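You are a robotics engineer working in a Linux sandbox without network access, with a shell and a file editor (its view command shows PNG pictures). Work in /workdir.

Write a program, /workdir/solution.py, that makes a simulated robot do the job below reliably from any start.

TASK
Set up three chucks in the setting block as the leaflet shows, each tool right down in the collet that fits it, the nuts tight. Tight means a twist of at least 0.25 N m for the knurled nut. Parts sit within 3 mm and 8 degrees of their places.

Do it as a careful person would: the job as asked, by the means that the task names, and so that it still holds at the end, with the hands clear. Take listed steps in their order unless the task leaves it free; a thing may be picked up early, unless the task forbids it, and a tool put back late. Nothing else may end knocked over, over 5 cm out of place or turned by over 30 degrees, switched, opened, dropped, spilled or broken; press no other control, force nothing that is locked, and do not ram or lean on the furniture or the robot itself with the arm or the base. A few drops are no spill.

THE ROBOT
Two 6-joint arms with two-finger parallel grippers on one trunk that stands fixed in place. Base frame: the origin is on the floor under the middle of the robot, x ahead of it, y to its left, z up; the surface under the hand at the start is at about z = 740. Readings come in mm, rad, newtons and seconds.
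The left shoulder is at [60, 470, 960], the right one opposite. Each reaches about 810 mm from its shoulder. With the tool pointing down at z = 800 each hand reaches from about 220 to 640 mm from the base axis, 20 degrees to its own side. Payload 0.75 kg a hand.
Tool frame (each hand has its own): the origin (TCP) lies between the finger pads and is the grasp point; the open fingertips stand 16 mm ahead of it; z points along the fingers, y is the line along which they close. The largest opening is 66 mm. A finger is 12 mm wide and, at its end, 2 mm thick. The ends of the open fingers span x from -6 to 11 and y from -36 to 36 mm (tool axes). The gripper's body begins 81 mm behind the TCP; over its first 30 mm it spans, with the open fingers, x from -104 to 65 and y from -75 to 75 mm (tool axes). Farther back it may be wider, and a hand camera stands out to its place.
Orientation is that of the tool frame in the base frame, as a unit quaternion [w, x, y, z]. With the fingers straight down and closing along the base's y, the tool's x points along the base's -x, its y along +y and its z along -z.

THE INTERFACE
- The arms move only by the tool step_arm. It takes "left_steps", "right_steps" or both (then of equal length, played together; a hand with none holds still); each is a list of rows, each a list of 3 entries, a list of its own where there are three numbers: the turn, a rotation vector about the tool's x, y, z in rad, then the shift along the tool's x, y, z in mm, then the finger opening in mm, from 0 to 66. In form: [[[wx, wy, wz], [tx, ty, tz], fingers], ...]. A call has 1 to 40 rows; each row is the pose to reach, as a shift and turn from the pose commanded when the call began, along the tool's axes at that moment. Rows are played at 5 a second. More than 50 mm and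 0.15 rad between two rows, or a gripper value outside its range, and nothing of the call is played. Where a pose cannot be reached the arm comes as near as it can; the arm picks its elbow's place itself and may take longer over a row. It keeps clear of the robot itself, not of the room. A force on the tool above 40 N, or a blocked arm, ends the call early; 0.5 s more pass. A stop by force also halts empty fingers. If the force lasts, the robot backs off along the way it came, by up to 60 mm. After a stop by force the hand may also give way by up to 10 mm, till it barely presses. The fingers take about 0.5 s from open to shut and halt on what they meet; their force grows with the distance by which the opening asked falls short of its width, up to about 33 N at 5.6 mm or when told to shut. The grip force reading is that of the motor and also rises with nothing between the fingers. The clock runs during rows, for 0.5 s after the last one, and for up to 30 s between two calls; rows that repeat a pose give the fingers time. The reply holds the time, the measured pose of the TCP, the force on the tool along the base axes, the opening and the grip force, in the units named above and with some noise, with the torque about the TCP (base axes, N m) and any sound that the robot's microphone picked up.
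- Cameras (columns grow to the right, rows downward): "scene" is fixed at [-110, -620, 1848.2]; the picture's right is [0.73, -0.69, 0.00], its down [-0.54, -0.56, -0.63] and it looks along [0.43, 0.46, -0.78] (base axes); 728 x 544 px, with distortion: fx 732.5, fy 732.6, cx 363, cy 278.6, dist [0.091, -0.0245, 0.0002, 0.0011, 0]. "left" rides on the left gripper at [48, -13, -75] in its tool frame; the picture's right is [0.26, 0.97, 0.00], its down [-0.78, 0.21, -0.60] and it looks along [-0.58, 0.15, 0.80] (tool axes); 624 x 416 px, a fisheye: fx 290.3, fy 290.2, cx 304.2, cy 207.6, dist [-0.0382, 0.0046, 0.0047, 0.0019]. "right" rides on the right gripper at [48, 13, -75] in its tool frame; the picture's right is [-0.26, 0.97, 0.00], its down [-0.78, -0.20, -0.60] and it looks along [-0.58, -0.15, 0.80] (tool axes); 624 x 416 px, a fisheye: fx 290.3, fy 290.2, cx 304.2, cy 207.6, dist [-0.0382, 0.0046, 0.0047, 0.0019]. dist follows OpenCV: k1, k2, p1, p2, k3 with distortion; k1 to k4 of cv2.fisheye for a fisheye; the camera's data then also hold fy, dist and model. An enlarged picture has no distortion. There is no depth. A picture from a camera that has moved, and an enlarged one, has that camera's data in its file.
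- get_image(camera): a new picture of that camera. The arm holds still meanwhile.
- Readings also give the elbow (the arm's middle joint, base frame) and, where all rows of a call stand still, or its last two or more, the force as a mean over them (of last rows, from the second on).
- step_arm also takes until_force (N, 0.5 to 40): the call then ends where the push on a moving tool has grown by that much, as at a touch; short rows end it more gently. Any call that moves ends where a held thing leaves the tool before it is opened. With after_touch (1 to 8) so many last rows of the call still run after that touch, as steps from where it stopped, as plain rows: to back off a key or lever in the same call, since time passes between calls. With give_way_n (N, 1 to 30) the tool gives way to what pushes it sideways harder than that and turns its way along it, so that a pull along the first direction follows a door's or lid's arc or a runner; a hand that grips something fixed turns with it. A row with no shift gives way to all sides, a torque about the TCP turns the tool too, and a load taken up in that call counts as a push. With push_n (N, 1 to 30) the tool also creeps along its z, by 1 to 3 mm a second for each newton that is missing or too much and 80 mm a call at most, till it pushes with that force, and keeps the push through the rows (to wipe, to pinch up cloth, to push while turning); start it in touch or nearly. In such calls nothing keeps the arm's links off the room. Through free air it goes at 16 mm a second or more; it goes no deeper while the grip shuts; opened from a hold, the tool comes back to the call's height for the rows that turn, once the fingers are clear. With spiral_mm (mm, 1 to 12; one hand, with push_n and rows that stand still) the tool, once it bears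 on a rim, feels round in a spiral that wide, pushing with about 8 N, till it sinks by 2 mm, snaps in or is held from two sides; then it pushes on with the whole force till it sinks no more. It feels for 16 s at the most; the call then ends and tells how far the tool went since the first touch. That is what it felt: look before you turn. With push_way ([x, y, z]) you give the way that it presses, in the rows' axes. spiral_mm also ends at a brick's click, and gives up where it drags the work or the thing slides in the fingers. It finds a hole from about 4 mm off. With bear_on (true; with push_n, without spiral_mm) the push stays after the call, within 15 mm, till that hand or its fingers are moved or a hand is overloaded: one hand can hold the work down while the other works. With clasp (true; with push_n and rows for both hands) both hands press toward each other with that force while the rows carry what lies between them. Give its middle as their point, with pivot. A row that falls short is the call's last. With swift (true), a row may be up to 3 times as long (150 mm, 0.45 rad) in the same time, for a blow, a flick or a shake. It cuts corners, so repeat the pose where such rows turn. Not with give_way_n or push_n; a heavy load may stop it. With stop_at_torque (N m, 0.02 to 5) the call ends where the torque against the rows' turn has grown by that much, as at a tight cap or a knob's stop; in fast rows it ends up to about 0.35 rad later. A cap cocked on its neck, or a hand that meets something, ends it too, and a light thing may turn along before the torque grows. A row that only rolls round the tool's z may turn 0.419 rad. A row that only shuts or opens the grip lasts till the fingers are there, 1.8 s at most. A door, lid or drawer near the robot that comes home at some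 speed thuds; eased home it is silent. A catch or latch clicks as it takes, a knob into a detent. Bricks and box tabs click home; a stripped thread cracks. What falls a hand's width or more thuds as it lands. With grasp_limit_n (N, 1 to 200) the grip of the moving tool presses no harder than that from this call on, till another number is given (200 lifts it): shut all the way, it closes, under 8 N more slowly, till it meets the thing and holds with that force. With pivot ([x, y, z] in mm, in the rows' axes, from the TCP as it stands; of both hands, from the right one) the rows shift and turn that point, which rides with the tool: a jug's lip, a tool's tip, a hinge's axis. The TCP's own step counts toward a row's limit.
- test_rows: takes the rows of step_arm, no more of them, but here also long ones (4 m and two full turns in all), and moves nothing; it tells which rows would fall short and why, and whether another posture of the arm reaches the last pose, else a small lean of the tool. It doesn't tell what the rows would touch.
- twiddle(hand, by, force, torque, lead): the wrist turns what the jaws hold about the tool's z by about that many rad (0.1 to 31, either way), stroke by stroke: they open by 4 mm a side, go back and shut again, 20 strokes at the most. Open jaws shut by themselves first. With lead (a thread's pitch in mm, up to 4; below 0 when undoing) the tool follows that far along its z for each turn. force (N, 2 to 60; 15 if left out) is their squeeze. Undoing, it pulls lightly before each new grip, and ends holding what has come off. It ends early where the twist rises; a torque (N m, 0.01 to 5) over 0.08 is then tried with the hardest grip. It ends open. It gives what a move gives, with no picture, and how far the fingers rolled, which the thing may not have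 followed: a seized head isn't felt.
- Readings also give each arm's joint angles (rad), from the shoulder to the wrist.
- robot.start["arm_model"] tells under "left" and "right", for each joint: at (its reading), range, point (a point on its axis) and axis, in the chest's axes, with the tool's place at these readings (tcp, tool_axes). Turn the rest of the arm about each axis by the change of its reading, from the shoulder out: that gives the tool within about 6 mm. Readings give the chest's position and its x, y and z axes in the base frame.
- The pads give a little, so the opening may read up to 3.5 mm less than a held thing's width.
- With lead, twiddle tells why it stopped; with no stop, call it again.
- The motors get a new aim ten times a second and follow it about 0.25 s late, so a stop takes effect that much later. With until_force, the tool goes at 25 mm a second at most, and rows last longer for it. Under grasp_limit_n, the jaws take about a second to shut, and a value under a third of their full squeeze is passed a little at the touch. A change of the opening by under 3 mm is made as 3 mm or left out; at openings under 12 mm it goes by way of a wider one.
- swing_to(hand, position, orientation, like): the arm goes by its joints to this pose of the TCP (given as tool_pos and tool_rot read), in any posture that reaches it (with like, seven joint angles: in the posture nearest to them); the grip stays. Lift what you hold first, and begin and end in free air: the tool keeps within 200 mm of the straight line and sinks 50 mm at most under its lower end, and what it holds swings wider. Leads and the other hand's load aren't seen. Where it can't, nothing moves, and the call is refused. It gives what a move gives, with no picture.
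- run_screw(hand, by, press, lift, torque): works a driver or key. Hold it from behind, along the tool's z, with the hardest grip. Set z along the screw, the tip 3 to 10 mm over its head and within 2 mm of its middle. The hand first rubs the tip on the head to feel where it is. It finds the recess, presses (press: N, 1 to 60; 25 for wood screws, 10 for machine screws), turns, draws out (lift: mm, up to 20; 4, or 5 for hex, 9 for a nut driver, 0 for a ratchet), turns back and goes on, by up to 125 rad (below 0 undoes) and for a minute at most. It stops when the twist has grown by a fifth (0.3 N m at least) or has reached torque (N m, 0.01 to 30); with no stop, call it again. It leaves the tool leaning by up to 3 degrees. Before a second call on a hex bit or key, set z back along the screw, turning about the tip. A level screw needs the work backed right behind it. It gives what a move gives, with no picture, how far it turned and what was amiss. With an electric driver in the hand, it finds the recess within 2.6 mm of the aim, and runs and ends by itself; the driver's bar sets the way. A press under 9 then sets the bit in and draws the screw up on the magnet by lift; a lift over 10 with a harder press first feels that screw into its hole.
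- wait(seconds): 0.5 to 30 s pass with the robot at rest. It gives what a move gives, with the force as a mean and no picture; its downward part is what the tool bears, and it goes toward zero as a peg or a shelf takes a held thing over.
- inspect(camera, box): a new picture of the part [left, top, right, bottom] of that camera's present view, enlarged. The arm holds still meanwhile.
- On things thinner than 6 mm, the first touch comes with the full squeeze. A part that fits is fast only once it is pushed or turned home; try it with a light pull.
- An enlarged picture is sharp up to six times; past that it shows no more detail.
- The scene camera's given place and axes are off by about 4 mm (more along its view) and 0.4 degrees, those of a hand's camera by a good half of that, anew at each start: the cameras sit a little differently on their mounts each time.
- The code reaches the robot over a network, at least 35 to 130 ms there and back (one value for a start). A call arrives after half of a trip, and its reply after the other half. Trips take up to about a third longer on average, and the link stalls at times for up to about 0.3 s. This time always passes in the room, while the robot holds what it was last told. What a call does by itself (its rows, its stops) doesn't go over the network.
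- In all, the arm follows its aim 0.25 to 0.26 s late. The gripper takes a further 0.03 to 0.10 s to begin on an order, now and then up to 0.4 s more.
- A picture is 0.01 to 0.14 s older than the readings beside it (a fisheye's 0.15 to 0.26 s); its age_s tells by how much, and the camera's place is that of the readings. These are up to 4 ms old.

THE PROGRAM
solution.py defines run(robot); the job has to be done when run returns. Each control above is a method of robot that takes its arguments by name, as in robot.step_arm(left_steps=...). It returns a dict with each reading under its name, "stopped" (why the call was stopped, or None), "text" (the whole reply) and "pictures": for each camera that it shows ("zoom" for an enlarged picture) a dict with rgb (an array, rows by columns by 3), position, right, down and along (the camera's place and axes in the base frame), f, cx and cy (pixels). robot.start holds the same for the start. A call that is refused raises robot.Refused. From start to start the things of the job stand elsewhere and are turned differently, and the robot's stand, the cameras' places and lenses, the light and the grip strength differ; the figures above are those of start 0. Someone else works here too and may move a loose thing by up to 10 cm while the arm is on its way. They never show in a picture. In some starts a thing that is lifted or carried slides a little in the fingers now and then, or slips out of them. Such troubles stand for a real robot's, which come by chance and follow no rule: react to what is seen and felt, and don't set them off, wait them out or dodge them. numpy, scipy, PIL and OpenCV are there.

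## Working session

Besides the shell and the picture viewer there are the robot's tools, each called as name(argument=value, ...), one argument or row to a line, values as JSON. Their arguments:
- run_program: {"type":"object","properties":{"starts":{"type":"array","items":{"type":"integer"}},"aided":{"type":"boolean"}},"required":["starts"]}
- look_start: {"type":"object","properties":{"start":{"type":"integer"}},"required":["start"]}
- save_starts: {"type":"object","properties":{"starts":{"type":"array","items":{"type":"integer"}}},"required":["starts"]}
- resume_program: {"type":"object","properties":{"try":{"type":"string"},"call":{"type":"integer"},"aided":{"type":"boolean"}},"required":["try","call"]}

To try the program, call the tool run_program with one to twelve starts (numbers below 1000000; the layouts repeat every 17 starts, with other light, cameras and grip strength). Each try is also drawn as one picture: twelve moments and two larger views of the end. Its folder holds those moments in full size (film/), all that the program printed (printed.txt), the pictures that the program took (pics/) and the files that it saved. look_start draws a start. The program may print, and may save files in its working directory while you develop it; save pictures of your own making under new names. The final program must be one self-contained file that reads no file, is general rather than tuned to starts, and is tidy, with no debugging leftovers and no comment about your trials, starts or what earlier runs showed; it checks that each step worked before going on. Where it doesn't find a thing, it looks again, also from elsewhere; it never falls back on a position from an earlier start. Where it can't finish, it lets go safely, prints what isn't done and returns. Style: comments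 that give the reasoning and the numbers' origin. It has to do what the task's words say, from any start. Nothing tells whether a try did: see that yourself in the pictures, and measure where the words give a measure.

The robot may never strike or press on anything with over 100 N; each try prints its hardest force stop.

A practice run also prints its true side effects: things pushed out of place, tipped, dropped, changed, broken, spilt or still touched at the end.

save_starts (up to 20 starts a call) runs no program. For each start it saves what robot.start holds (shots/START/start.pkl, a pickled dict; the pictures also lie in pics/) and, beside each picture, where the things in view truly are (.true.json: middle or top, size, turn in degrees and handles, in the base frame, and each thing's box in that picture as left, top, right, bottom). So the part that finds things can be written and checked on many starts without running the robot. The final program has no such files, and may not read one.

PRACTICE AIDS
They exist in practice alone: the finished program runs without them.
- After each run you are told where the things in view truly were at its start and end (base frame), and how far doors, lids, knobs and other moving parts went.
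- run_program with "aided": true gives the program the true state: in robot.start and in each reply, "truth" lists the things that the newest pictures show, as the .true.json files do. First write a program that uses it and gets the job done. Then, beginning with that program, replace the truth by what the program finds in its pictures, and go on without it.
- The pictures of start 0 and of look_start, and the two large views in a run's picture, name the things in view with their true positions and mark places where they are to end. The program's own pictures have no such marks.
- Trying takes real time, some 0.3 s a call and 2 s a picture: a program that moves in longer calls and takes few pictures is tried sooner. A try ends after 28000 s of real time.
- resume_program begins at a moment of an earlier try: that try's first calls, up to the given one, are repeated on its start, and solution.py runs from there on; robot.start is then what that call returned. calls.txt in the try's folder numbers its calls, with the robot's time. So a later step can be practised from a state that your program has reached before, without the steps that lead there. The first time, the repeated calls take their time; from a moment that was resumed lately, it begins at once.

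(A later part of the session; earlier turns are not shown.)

```bash
cd /workdir; wc -l src/* dev/*.py; ls runs | tail -30
```

```text
    99 src/a_base.py
   250 src/b_shapes.py
   240 src/c_arm.py
   291 src/d_sight.py
   178 src/e_survey.py
   110 src/f_plan.py
    88 src/g_calibrate.py
    46 src/h_job.py
   191 src/i_work.py
    15 dev/P.py
    22 dev/S.py
    12 dev/build.py
    51 dev/bundle.py
    26 dev/cal1.py
    34 dev/cal2.py
    53 dev/cal3.py
     2 dev/ed.py
    72 dev/hooks.py
     9 dev/hyst.py
     6 dev/lg.py
   103 dev/lib0.py
    10 dev/mont.py
     9 dev/mos.py
     4 dev/ms.py
    18 dev/plot.py
    28 dev/prof.py
    27 dev/sag.py
    19 dev/tsur.py
    71 dev/util.py
    66 dev/vis0.py
    11 dev/x1.py
    18 dev/x10.py
    56 dev/x11.py
    25 dev/x12.py
    13 dev/x2.py
    20 dev/x3.py
    26 dev/x4.py
    10 dev/x5.py
    11 dev/x6.py
    26 dev/x7.py
    17 dev/x8.py
     8 dev/x9.py
    10 dev/xlib.py
  2401 total
013_start19
013_start20
013_start21
013_start22
013_start23
013_start24
013_start25
013_start26
013_start27
013_start28
014_start17
014_start19
014_start22
014_start26
015_start19
016_start19
017_start19
018_start19
019_start19
020_start17
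020_start21
021_start21
022_start21
023_start21
024_start19
024_start21
025_start21
025_start24
026_start21
027_start21
```

```bash
cd /workdir; cat src/a_base.py src/b_shapes.py src/c_arm.py
```

```text
"""Set up three collet chucks in the setting block, as the leaflet shows.

The order is the leaflet's: the bodies into the sockets T1 to T3, the collets
(small, medium, large), the tools (edge finder, reamer, test bar), then the
nuts over the tools, screwed tight.

Lengths are in mm, angles in rad, poses are 4 x 4 matrices in the base frame.
"""
import cv2
import numpy as np
from scipy.optimize import least_squares
from scipy.spatial.transform import Rotation

DEG = np.pi / 180
TABLE = 740.0
UP = np.array([0.0, 0.0, 1.0])


class Trouble(Exception):
    """A step did not work; the message says which."""


# ------------------------------------------------------------------ geometry

def length(v):
    return np.linalg.norm(v, axis=-1)


def unit(v):
    return v / (length(v)[..., None] + 1e-12)


def wrapped(angle, period=2 * np.pi):
    return (angle + period / 2) % period - period / 2


def spin(axis, angle):
    """Rotation matrices about x, y or z (axis 0, 1, 2), for any array of angles."""
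    angle = np.asarray(angle, float)
    i, j = (axis + 1) % 3, (axis + 2) % 3
    R = np.zeros(angle.shape + (3, 3))
    R[..., axis, axis] = 1
    R[..., i, i] = R[..., j, j] = np.cos(angle)
    R[..., j, i] = np.sin(angle)
    R[..., i, j] = -np.sin(angle)
    return R


def turn(vector):
    return cv2.Rodrigues(np.array(vector, float))[0]


def turn_of(R):
    return Rotation.from_matrix(R).as_rotvec()


def frame(R=np.eye(3), p=(0, 0, 0)):
    R, p = np.asarray(R, float), np.asarray(p, float)
    T = np.zeros(np.broadcast_shapes(R.shape[:-2], p.shape[:-1]) + (4, 4))
    T[..., :3, :3], T[..., :3, 3], T[..., 3, 3] = R, p, 1
    return T


def inverse(T):
    back = np.swapaxes(T[..., :3, :3], -1, -2)
    return frame(back, -(back @ T[..., :3, 3:])[..., 0])


def apply(T, points):
    return np.asarray(points, float) @ T[:3, :3].T + T[:3, 3]


def shifted(T, by):
    return frame(T[..., :3, :3], T[..., :3, 3] + by)


def motion(x, about):
    """The rigid motion that turns by x[3:6] about a point and shifts by x[:3]."""
    R = turn(x[3:6])
    return frame(R, about + x[:3] - R @ about)


def standing(x, y, z=TABLE, yaw=0.0):
    return frame(spin(2, yaw), (x, y, z))


def yaw_of(T):
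    return np.arctan2(T[1, 0], T[0, 0])


def lean_of(T):
    return np.arccos(np.clip(T[2, 2], -1, 1))


def hand_axes(heading, tilt):
    """Fingers raised by tilt from straight down toward heading; they close level."""
    return spin(2, heading) @ spin(1, -np.asarray(tilt)) @ np.diag([-1.0, 1.0, -1.0])


# -------------------------------------------------------------------- shapes
# Sizes were read off enlarged pictures of the parts. An edge is handled as a
# short run of 5 points; shapes give the edges that an eye would see of them.

def straight_edges(a, b, step):
    a, b = np.array(a, float), np.array(b, float)
    n = max(1, int(round(length(b - a) / step)))
    return (a + (np.arange(5 * n)[:, None] + 0.5) / (5 * n) * (b - a)).reshape(n, 5, 3)


def round_edges(radius, z, n, first=0.0, last=2 * np.pi):
    a = first + (last - first) * (np.arange(5 * n) + 0.5) / (5 * n)
    return np.stack([radius * np.cos(a), radius * np.sin(a), z + 0 * a], -1).reshape(n, 5, 3)


def flatted_edges(radius, flat, z):
    """The outline of a round shank with two flats across x."""
    a = np.arccos(flat / radius)
    half = 0.9 * radius * np.sin(a)
    side = np.concatenate([straight_edges((flat, -half, z), (flat, half, z), half / 2),
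                           round_edges(radius, z, 8, a + 0.04, np.pi - a - 0.04)])
    return np.concatenate([side, side * [-1, -1, 1]])


def box_distance(P, low, high):
    d = np.maximum(np.array(low) - P, P - np.array(high))
    return length(np.maximum(d, 0)) + np.minimum(d.max(-1), 0)


class Lathe:
    """A turned part: its foot is at z = 0 and its axis is z.

    profile: the closed section (radius, z). rings: (radius, z) of edges that show.
    flanks: (radius, z, radius, z) of cones whose outlines show.
    domes: (radius, z of the centre, own radius) of rounded upper shoulders; with an
    own radius below 0, of a bore's rounded mouth.
    """

    GRAIN = 4

    def __init__(self, name, weight, profile, rings, flanks, domes=()):
        self.name, self.weight = name, weight
        self.rings, self.flanks, self.domes = rings, flanks, domes
        self.profile = np.array(profile, float)
        self.radius, self.height = self.profile.max(0)
        size = (int((self.height + 8) * self.GRAIN), int((self.radius + 4) * self.GRAIN))
        solid = np.zeros(size, np.uint8)
        corners = np.round((self.profile + [0, 4]) * self.GRAIN * 16).astype(np.int32)
        cv2.fillPoly(solid, [corners], 1, shift=4)
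        self.field = (cv2.distanceTransform(1 - solid, cv2.DIST_L2, 5)
                      - cv2.distanceTransform(solid, cv2.DIST_L2, 5)) / self.GRAIN
        self.points = np.concatenate([
            round_edges(r, z, 3).reshape(-1, 3)
            for r0, z0, r1, z1 in flanks
            for r, z in np.linspace((r0, z0), (r1, z1), 2 + int(abs(z1 - z0) / 8))])

    def distance(self, P):
        row, column = (P[..., 2] + 4) * self.GRAIN, np.hypot(P[..., 0], P[..., 1]) * self.GRAIN
        i = np.clip(row, 0, self.field.shape[0] - 1)
        j = np.minimum(column, self.field.shape[1] - 1)
        beyond = np.hypot(row - i, column - j) / self.GRAIN
        return self.field[np.rint(i).astype(int), np.rint(j).astype(int)] + beyond

    def edges(self, eye):
        found = [round_edges(r, z, int(10 + r * 0.7)) for r, z in self.rings]
        away, bearing = np.hypot(eye[0], eye[1]), np.arctan2(eye[1], eye[0])
        for r0, z0, r1, z1 in self.flanks:
            cosine = (r0 + (r1 - r0) / (z1 - z0) * (eye[2] - z0)) / (away + 1e-9)
            if abs(cosine) < 0.97:
                for a in bearing + np.arccos(cosine) * np.array([-1, 1]):
                    c, s = np.cos(a), np.sin(a)
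                    found.append(straight_edges((r0 * c, r0 * s, z0), (r1 * c, r1 * s, z1), 4))
        for r, z, size in self.domes:
            core = round_edges(r, z, int(14 + r))
            outward = unit(core * [1, 1, 0]) * np.sign(size)
            slope = np.arctan(((core - eye) * outward).sum(-1) / (eye[2] - z + 1e-9))[..., None]
            # Where a mouth faces the eye, its edge is where the dark of the bore begins.
            slope = np.maximum(slope, 0) if size < 0 else slope
            found.append((core + abs(size) * (np.cos(slope) * outward + np.sin(slope) * UP))[slope[:, 2, 0] > -0.1])
        return np.concatenate(found)


class Body(Lathe):
    """The chuck body: a turned part whose shank has two flats."""

    SHANK, FLAT, SHANK_LENGTH = 12.5, 10.4, 32.0

    def __init__(self):
        super().__init__(
            "chuck body", 2.9,
            [(0, 0), (11.7, 0), (12.5, 0.8), (12.5, 32), (21, 32), (21, 40), (19, 42), (21, 44),
             (21, 52), (18.8, 52), (18.8, 66), (15.7, 66), (12, 38), (0, 38)],
            [(21, 32.1), (21, 40), (21, 44), (21, 51.6), (18.8, 65.4), (15.7, 65.2)],
            [(21, 33, 21, 39), (21, 45, 21, 51), (18.8, 53, 18.8, 65)])
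        shank = [flatted_edges(self.SHANK, self.FLAT, z)[:, 2] for z in (0, 8, 16, 24)]
        self.points = np.concatenate([self.points] + shank)

    def distance(self, P):
        cut = np.minimum(np.abs(P[..., 0]) - self.FLAT, self.SHANK_LENGTH - P[..., 2])
        return np.maximum(super().distance(P), cut)

    def edges(self, eye):
        foot = flatted_edges(self.SHANK, self.FLAT, 1.1)
        rim = round_edges(self.SHANK, 0, 36).reshape(-1, 3)
        rim[:, 0] = rim[:, 0].clip(-self.FLAT, self.FLAT)
        sight = rim[:, :2] - eye[:2]
        across = (sight[:, 0] * eye[1] - sight[:, 1] * eye[0]) / length(sight)
        # The corners of the flats tell the yaw best.
        corners = np.array([self.FLAT, np.sqrt(self.SHANK ** 2 - self.FLAT ** 2), 0]) * [[1, 1, 1], [1, -1, 1]]
        feet = list(rim[[across.argmin(), across.argmax()]])
        feet += [c for c in np.vstack([corners, -corners]) if min(length(c - f) for f in feet[:2]) > 1]
        outline = [straight_edges(f + 2 * UP, f + 30 * UP, 4) for f in feet]
        return np.concatenate([super().edges(eye), foot] + outline)


class Slab:
    """A block with its foot at z = 0, its long side along y and a row of round holes."""

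    weight = 0.0

    def __init__(self, name, width, span, height, holes=()):
        self.name, self.height, self.holes = name, height, holes
        self.half = np.array([width, span]) / 2
        self.radius = length(self.half)

    def distance(self, P):
        return box_distance(P, np.r_[-self.half, 0], np.r_[self.half, self.height])

    def outline(self, z):
        corners = np.c_[self.half * [[-1, -1], [1, -1], [1, 1], [-1, 1]], [z] * 4]
        return np.concatenate([straight_edges(a + (b - a) * 0.02, b - (b - a) * 0.02, length(b - a) ** 0.6 / 2)
                               for a, b in zip(corners, np.roll(corners, -1, 0))])

    def edges(self, eye):
        return np.concatenate([self.outline(self.height)]
                              + [round_edges(r, self.height, 14) + [0, y, 0] for y, r in self.holes])


class SettingBlock(Slab):
    """The bolted block: three flatted sockets, T1 at +y, on a flange."""

    SOCKETS = (75.0, 0.0, -75.0)
    RADIUS, FLAT, CHAMFER = 12.7, 10.6, 0.5

    def __init__(self):
        super().__init__("setting block", 56, 216, 40)

    def distance(self, P):
        y = P[..., 1] - np.clip(np.rint(P[..., 1] / 75), -1, 1) * 75
        socket = np.minimum(self.RADIUS - np.hypot(P[..., 0], y), self.FLAT - np.abs(P[..., 0]))
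        # The flange is 8 thick; its bolts' heads stand 5 more above it.
        return np.minimum(np.maximum(super().distance(P), socket),
                          np.maximum(box_distance(P, (-46, -112, 0), (46, 112, 13)), socket))

    def edges(self, eye):
        found = [self.outline(self.height)]
        for y in self.SOCKETS:
            inner = flatted_edges(self.RADIUS, self.FLAT, self.height - self.CHAMFER) + [0, y, 0]
            outer = flatted_edges(self.RADIUS + self.CHAMFER, self.FLAT + self.CHAMFER, self.height) + [0, y, 0]
            # Where the chamfer faces the eye, the dark of the hole begins at its inner edge.
            normal = np.cross(outer[:, 2] - inner[:, 2], inner[:, -1] - inner[:, 0])
            faces = (normal * (eye - inner[:, 2])).sum(1) > 0
            found.append(np.where(faces[:, None, None], inner, outer))
        return np.concatenate(found)


def collet(name, bore):
    return Lathe(name, 1.1,
                 [(bore, 0), (11.5, 0), (15.3, 26), (14, 27), (16, 29.5), (16, 34), (12.5, 34),
                  (12.5, 38.5), (11, 40), (bore + 1, 40), (bore, 39)],
                 [(11.5, 0.4), (15.4, 25.7), (16, 29.3), (16, 33.5)],
                 [(11.7, 1, 15.2, 25), (16, 30, 16, 33)], [(10.6, 37.8, 2), (bore + 1, 39, -1)])


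BODY = Body()
COLLETS = [collet("small collet", 5), collet("medium collet", 6.5), collet("large collet", 8)]
TOOLS = [
    Lathe("edge finder", 0.5,
          [(0, 0), (4.2, 0), (5, 0.8), (5, 57), (6.5, 58), (6.5, 78), (3, 78), (3, 88), (0, 88)],
          [(4.9, 0.6), (6.5, 62.2), (6.5, 72.2), (6.4, 77.8), (2.9, 87.8)],
          [(5, 2, 5, 56), (6.5, 59, 6.5, 77), (3, 79, 3, 87)]),
    Lathe("reamer", 0.9,
          [(0, 0), (5.7, 0), (6.5, 0.8), (6.5, 56), (7, 57), (7, 96), (0, 96)],
          [(6.4, 0.6), (6, 95.8)], [(6.5, 2, 6.5, 55), (6.7, 58, 6.7, 95)]),
    Lathe("test bar", 1.5,
          [(0, 0), (7.2, 0), (8, 0.8), (8, 57), (10, 58), (10, 82), (8, 84), (0, 84)],
          [(7.9, 0.6)], [(8, 2, 8, 56), (10, 59, 10, 81)], [(8, 81.8, 2)])]
NUT = Lathe("knurled nut", 1.4,
            [(19.3, 0), (25, 0), (25, 18), (24, 18), (23.5, 21), (21, 23.5), (14.5, 24), (14.2, 20), (19.3, 18)],
            [(24.6, 0.3), (14.4, 23.7)], [(24.8, 1, 24.8, 17)], [(19.4, 19.2, 4.6)])
BLOCK = SettingBlock()
TOOL_BLOCK = Slab("tool block", 48, 160, 34)
CHUCK_BLOCK = Slab("chuck block", 60, 200, 30, [(-66, 13.5), (0, 13.5), (66, 13.5)])


class Thing:
    """A shape at a pose. In a hand, in_hand is its pose in the tool frame."""

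    def __init__(self, shape, pose):
        self.shape, self.pose = shape, pose
        self.in_hand = None
        self.yaw_known = False

    @property
    def middle(self):
        return apply(self.pose, (0, 0, self.shape.height / 2))

    def distance(self, P):
        return self.shape.distance((P - self.pose[:3, 3]) @ self.pose[:3, :3])


class Gripper:
    """The hand's shape at an opening, in the tool frame (measured on pictures of it)."""

    # A finger along z: its span in x, and its thickness outward from the pad.
    FINGER_Z = [-72, -62, -47, -32, 0, 16]
    FINGER = [[-22, -25, -28, -22, -8, -3], [22, 27, 33, 23, 13, 9], [25, 25, 25, 24, 9, 2.5]]
    # Rails, motor, wrist, a second camera's case, the hand camera with its stalk.
    BOXES = [((-22, -75, -100), (22, 75, -72)), ((-25, -22, -135), (25, 22, -100)),
             ((-32, -32, -235), (32, 32, -135)), ((-110, -25, -140), (-22, 25, -95)),
             ((22, -24, -95), (67, 24, -69))]
    height, radius = 0.0, 250.0

    def __init__(self, opening):
        self.opening = opening

    def distance(self, P):
        """Roughly, and of the fingers alone: enough to tell what they hide."""
        low, high, thick = (np.interp(P[..., 2], self.FINGER_Z, v) for v in self.FINGER)
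        out = np.abs(P[..., 1]) - self.opening / 2
        return np.maximum.reduce([low - P[..., 0], P[..., 0] - high, -out, out - thick, P[..., 2] - 16]) - 1.2

    def finger_points(self):
        found = []
        for z in np.r_[16:-10:-4.0, -12:-73:-7.5]:
            low, high, thick = (np.interp(z, self.FINGER_Z, v) for v in self.FINGER)
            for x in np.linspace(low, high, 3 + int((high - low) / 12)):
                found += [(x, side * (self.opening / 2 + y), z) for y in (0, thick) for side in (-1, 1)]
        return np.array(found)

    @classmethod
    def case_points(cls):
        found = []
        for low, high in cls.BOXES:
            axes = [np.linspace(a, b, 2 + int((b - a) / 11)) for a, b in zip(low, high)]
            grid = np.stack(np.meshgrid(*axes), -1).reshape(-1, 3)
            found.append(grid[box_distance(grid, low, high) > -0.1])
        return np.concatenate(found)


# ----------------------------------------------------------------------- arm

# Link lengths and shoulders, worked out from robot.start["arm_model"].
UPPER_ARM, FOREARM, HAND = 305.85, 300.0, 199.8
UPPER_ARM_BEND = np.arctan2(300, 59.55)
SHOULDER = {"left": np.array([60.0, 470.0, 960.0]), "right": np.array([60.0, -470.0, 960.0])}
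# The left arm counts some joints the other way round; the third reading is a dummy.
JOINT_SIGN = {"left": np.array([-1, 1, 1, -1, 1, -1]), "right": np.ones(6)}
FLANGE_TO_TOOL = np.array([[0.0, 0, 1], [0, 1, 0], [-1, 0, 0]])
# The joints' ranges, less room for offsets and sag. The elbow (straight at
# 0.2) and the wrist's pitch (straight at 0) also stay off their singular places.
JOINT_LOW = np.array([-2.9, -1.7, 0.45, -2.9, 0.25, -2.9])
JOINT_HIGH = np.array([2.9, 1.17, 2.95, 2.9, 2.08, 2.9])
WIDE_OPEN = 66.0


def forward(side, q):
    """The tool's pose for joint angles q (any array of them)."""
    q = np.asarray(q, float)
    upper, fore = UPPER_ARM_BEND - q[..., 1], np.pi / 2 - q[..., 1] - q[..., 2]
    out = UPPER_ARM * np.cos(upper) + FOREARM * np.cos(fore)
    high = UPPER_ARM * np.sin(upper) + FOREARM * np.sin(fore)
    wrist = SHOULDER[side] + np.stack([out * np.cos(q[..., 0]), out * np.sin(q[..., 0]), high], -1)
    R = (spin(2, q[..., 0]) @ spin(1, -fore) @ spin(0, q[..., 3]) @ spin(1, q[..., 4])
         @ spin(0, q[..., 5]) @ FLANGE_TO_TOOL)
    return frame(R, wrist + HAND * R[..., :, 2])


def backward(side, T):
    """Joint angles (elbow up) for tool poses; out of reach, the elbow comes out straight."""
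    R = T[..., :3, :3]
    w = T[..., :3, 3] - HAND * R[..., :, 2] - SHOULDER[side]
    d = length(w)
    waist, slope = np.arctan2(w[..., 1], w[..., 0]), np.arcsin(w[..., 2] / d)
    square = UPPER_ARM ** 2 - FOREARM ** 2
    upper = slope + np.arccos(np.clip((d * d + square) / (2 * UPPER_ARM * d), -1, 1))
    fore = slope - np.arccos(np.clip((d * d - square) / (2 * FOREARM * d), -1, 1))
    M = np.swapaxes(spin(2, waist) @ spin(1, -fore), -1, -2) @ R @ FLANGE_TO_TOOL.T
    shoulder = UPPER_ARM_BEND - upper
    return np.stack([waist, shoulder, np.pi / 2 - shoulder - fore,
                     np.arctan2(M[..., 1, 0], -M[..., 2, 0]),
                     np.arccos(np.clip(M[..., 0, 0], -1, 1)),
                     np.arctan2(M[..., 0, 1], M[..., 0, 2])], -1)


def joint_room(q):
    """How far the tightest joint is inside its working range (below 0: outside)."""
    return np.minimum(q - JOINT_LOW, JOINT_HIGH - q).min(-1)


def difference(A, B):
    """Shift and turn (base axes) that lead from pose B to pose A."""
    return np.r_[A[:3, 3] - B[:3, 3], turn_of(A[:3, :3] @ B[:3, :3].T)]


def jacobian(side, q, point=(0, 0, 0)):
    """How a point given in the tool frame moves and turns with each joint."""
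    T = forward(side, q + np.vstack([np.zeros(6), 1e-5 * np.eye(6)])) @ frame(p=point)
    D = T[1:, :3, :3] @ T[0, :3, :3].T
    return np.vstack([(T[1:, :3, 3] - T[0, :3, 3]).T, D[:, 2, 1], D[:, 0, 2], D[:, 1, 0]]) / 1e-5


def stated_camera(data):
    u, _, v = np.linalg.svd(np.array([data["right"], data["down"], data["along"]], float).T)
    return frame(u @ v, data["position"])


class Arm:
    """One arm, steered by its joints.

    The readings differ from the truth by a fixed offset in each joint and by the
    camera's seat (self.error, found by calibrate). The joints also come to rest
    off their aim, by sag and by friction that trails the last movement. That lag
    is learned from every free move and added to the aim beforehand.
    """

    # Lag of each joint in mrad, per unit of: constant, own weight's lever (m), load's
    # moment (N m), direction, direction times moment. From the readings at rest.
    LAG = np.array([[0, 0, 25, -5, 0], [-3, 48, 7, -11, -2], [0, 32, 6, -6, -1],
                    [0, 9, 40, -4, 0], [0, 10, 22, -3, 0], [0, 0, 40, -5, 0]]) * 1e-3
    LAG_DOUBT = np.array([[1, 0, 0, 1, 0], [4, 8, 2, 3, 1], [4, 10, 2, 3, 1],
                          [2, 5, 10, 2, 0], [2, 5, 5, 2, 0], [2, 0, 0, 2, 0]]) * 1e-3
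    LAG_SCATTER = np.array([1.2, 3, 5, 3, 4.5, 3]) * 1e-3

    def __init__(self, robot, side):
        self.robot, self.side = robot, side
        self.error = np.zeros(12)
        self.lag = self.LAG.copy()
        self.lag_doubt = np.array([np.diag(d ** 2) for d in self.LAG_DOUBT])
        self.direction = np.zeros(6)
        self.opening = WIDE_OPEN
        self.held = None
        self.take(robot.start)
        self.aim = self.read - self.expected_lag(self.read, self.direction)
        self.seat = inverse(forward(side, self.read)) @ stated_camera(robot.start["pictures"][side])
        self.eye = Camera(robot, self)

    def take(self, reply):
        """Keep a reply's readings. Pose and joints are each rounded; together they are finer."""
        side = self.side
        w, x, y, z = reply[side + "_tool_rot"]
        pose = frame(Rotation.from_quat([x, y, z, w]).as_matrix(), reply[side + "_tool_pos"])
        joints = np.array(reply[side + "_joint angles"])[[0, 1, 3, 4, 5, 6]] * JOINT_SIGN[side]
        self.read = self.joints_at(pose, joints, turn_doubt=6e-4, joint_doubt=6e-4)
        self.gap = reply[side + "_finger_gap"]
        self.force = np.array(reply[side + "_wrist_force"])
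        self.torque = np.array(reply[side + "_ft_torque"])
        self.reply = reply

    def joints_at(self, pose, guess, turn_doubt, joint_doubt):
        weight = 1 / np.repeat([0.06, turn_doubt], 3)
        J = jacobian(self.side, guess) * weight[:, None]
        miss = difference(pose, forward(self.side, guess)) * weight
        return guess + np.linalg.solve(J.T @ J + np.eye(6) / joint_doubt ** 2, J.T @ miss)

    @property
    def joints(self):
        return self.read + self.error[:6]

    @property
    def pose(self):
        return forward(self.side, self.joints)

    def camera(self, read, error=None):
        error = self.error if error is None else error
        return forward(self.side, read + error[:6]) @ self.seat @ motion(error[6:], np.zeros(3))

    def lag_terms(self, q, direction, push=0.0):
        """Pushing down on something acts on the joints like a load that pulls up."""
        at = self.held.in_hand[:3, 3] if self.held else np.zeros(3)
        weight = self.held.shape.weight if self.held else 0.0
        lever = -jacobian(self.side, q, (0, 0, -HAND))[2] / 1000
        load = -jacobian(self.side, q, at)[2] / 1000
        lever[3:] = load[3:]
        return np.stack([np.ones(6), lever, (weight - push) * load, direction, direction * weight * np.abs(load)], 1)

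    def expected_lag(self, q, direction, push=0.0):
        return (self.lag * self.lag_terms(q, direction, push)).sum(1)

    def learn_lag(self, moved):
        terms = self.lag_terms(self.read, self.direction)
        for j in np.flatnonzero(moved):
            P, h = self.lag_doubt[j], terms[j]
            spread = h @ P @ h + self.LAG_SCATTER[j] ** 2
            surprise = self.read[j] - self.aim[j] - self.lag[j] @ h
            if surprise ** 2 < 16 * spread:
                self.lag[j] += P @ h / spread * surprise
                P -= np.outer(P @ h, P @ h) / spread
                P[[0, 3], [0, 3]] += (self.LAG_SCATTER[j] * np.array([0.15, 0.07])) ** 2

    def play(self, aims, opening=None, **options):
        """Send joint aims as rows; returns why the robot stopped, or None."""
        if opening is not None:
            self.opening = float(np.clip(opening, 0, WIDE_OPEN))
        aims = self.within_row_limits(aims)
        for first in range(0, len(aims), 40):
            part = aims[first:first + 40]
            steps = inverse(forward(self.side, self.aim)) @ forward(self.side, part)
            rows = [[turn_of(T[:3, :3]).tolist(), T[:3, 3].tolist(), self.opening] for T in steps]
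            self.take(self.robot.step_arm(**{self.side + "_steps": rows}, **options))
            if self.reply["stopped"]:
                self.direction = np.zeros(6)
                self.aim = self.read - self.expected_lag(self.read, self.direction)
                return self.reply["stopped"]
            self.aim = part[-1]
        return None

    def within_row_limits(self, aims):
        rows, last = [], self.aim
        for aim in aims:
            step = difference(forward(self.side, aim), forward(self.side, last))
            n = 1 + int(max(length(step[:3]) / 45, length(step[3:]) / 0.135))
            rows += [last + (aim - last) * (k + 1) / n for k in range(n)]
            last = aim
        return np.array(rows)

    def follow(self, path, opening=None, free=True, rest=1, push=0.0, **options):
        """Go through true joint angles, one a row, and rest for some rows at the last."""
        aims, last, travel = [], self.joints, np.zeros(6)
        for q in path:
            # A joint counts as reversed once it has to go back by 1.5 mrad.
            moves = np.abs(q - last) > 1.5e-3
            way = np.where(moves, np.sign(q - last), self.direction)
            travel = np.where(way == self.direction, travel, 0) + np.where(moves, np.abs(q - last), 0)
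            self.direction, last = way, np.where(moves, q, last)
            aims.append(q - self.error[:6] - self.expected_lag(q, way, push))
        stopped = self.play(aims + aims[-1:] * rest, opening, **options)
        if free and not stopped:
            self.learn_lag(travel > 3e-3)
        return stopped

    def swing(self, q):
        """Go to true joint angles by swing_to, which also makes the aim known again."""
        self.direction = np.sign(q - self.joints)
        aim = q - self.error[:6] - self.expected_lag(q, self.direction)
        T = forward(self.side, aim)
        x, y, z, w = Rotation.from_matrix(T[:3, :3]).as_quat()
        like = np.insert(aim * JOINT_SIGN[self.side], 2, 0.0)
        self.take(self.robot.swing_to(hand=self.side, position=T[:3, 3].tolist(),
                                      orientation=[w, x, y, z], like=like.tolist()))
        self.aim = aim

    def grip(self, opening, rows=2, **options):
        return self.play([self.aim] * rows, opening, **options)

    def relax(self, opening=None, push=0.0):
        """Aim at where the arm is, so that it leans on nothing."""
        self.direction = np.zeros(6)
        return self.follow([self.joints], opening, free=False, push=push)

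    @property
    def held_pose(self):
        return self.pose @ self.held.in_hand

    def holding_at(self, pose):
        """The tool pose that puts the held part at a pose."""
        return pose @ inverse(self.held.in_hand)

    def line(self, goal, start=None, step=4.0):
        """Joint angles along a straight line of the tool."""
        start = self.pose if start is None else start
        way = difference(goal, start)
        n = 1 + int(max(length(way[:3]) / step, length(way[3:]) / (step / 250)))
        poses = [motion(way * (k + 1) / n, start[:3, 3]) @ start for k in range(n)]
        return backward(self.side, np.array(poses))

    def glide(self, path, speed=150.0, **options):
        """Follow a path of joint angles at a speed (mm/s), easing in and out."""
        path = np.vstack([self.joints, path])
        T = forward(self.side, path)
        # A joint's turn counts like a shift at the hand's length.
        steps = np.maximum(length(np.diff(T[:, :3, 3], axis=0)),
                           np.abs(np.diff(path, axis=0)).max(1) * HAND) + 1e-9
        along = np.r_[0, np.cumsum(steps)]
        n = 2 + int(along[-1] / (speed / 5))
        rates = np.minimum(np.minimum(np.arange(n) + 1, np.arange(n)[::-1] + 0.4), 2.5)
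        marks = np.cumsum(rates) / rates.sum() * along[-1]
        return self.follow(np.stack([np.interp(marks, along, q) for q in path.T], 1), **options)
```

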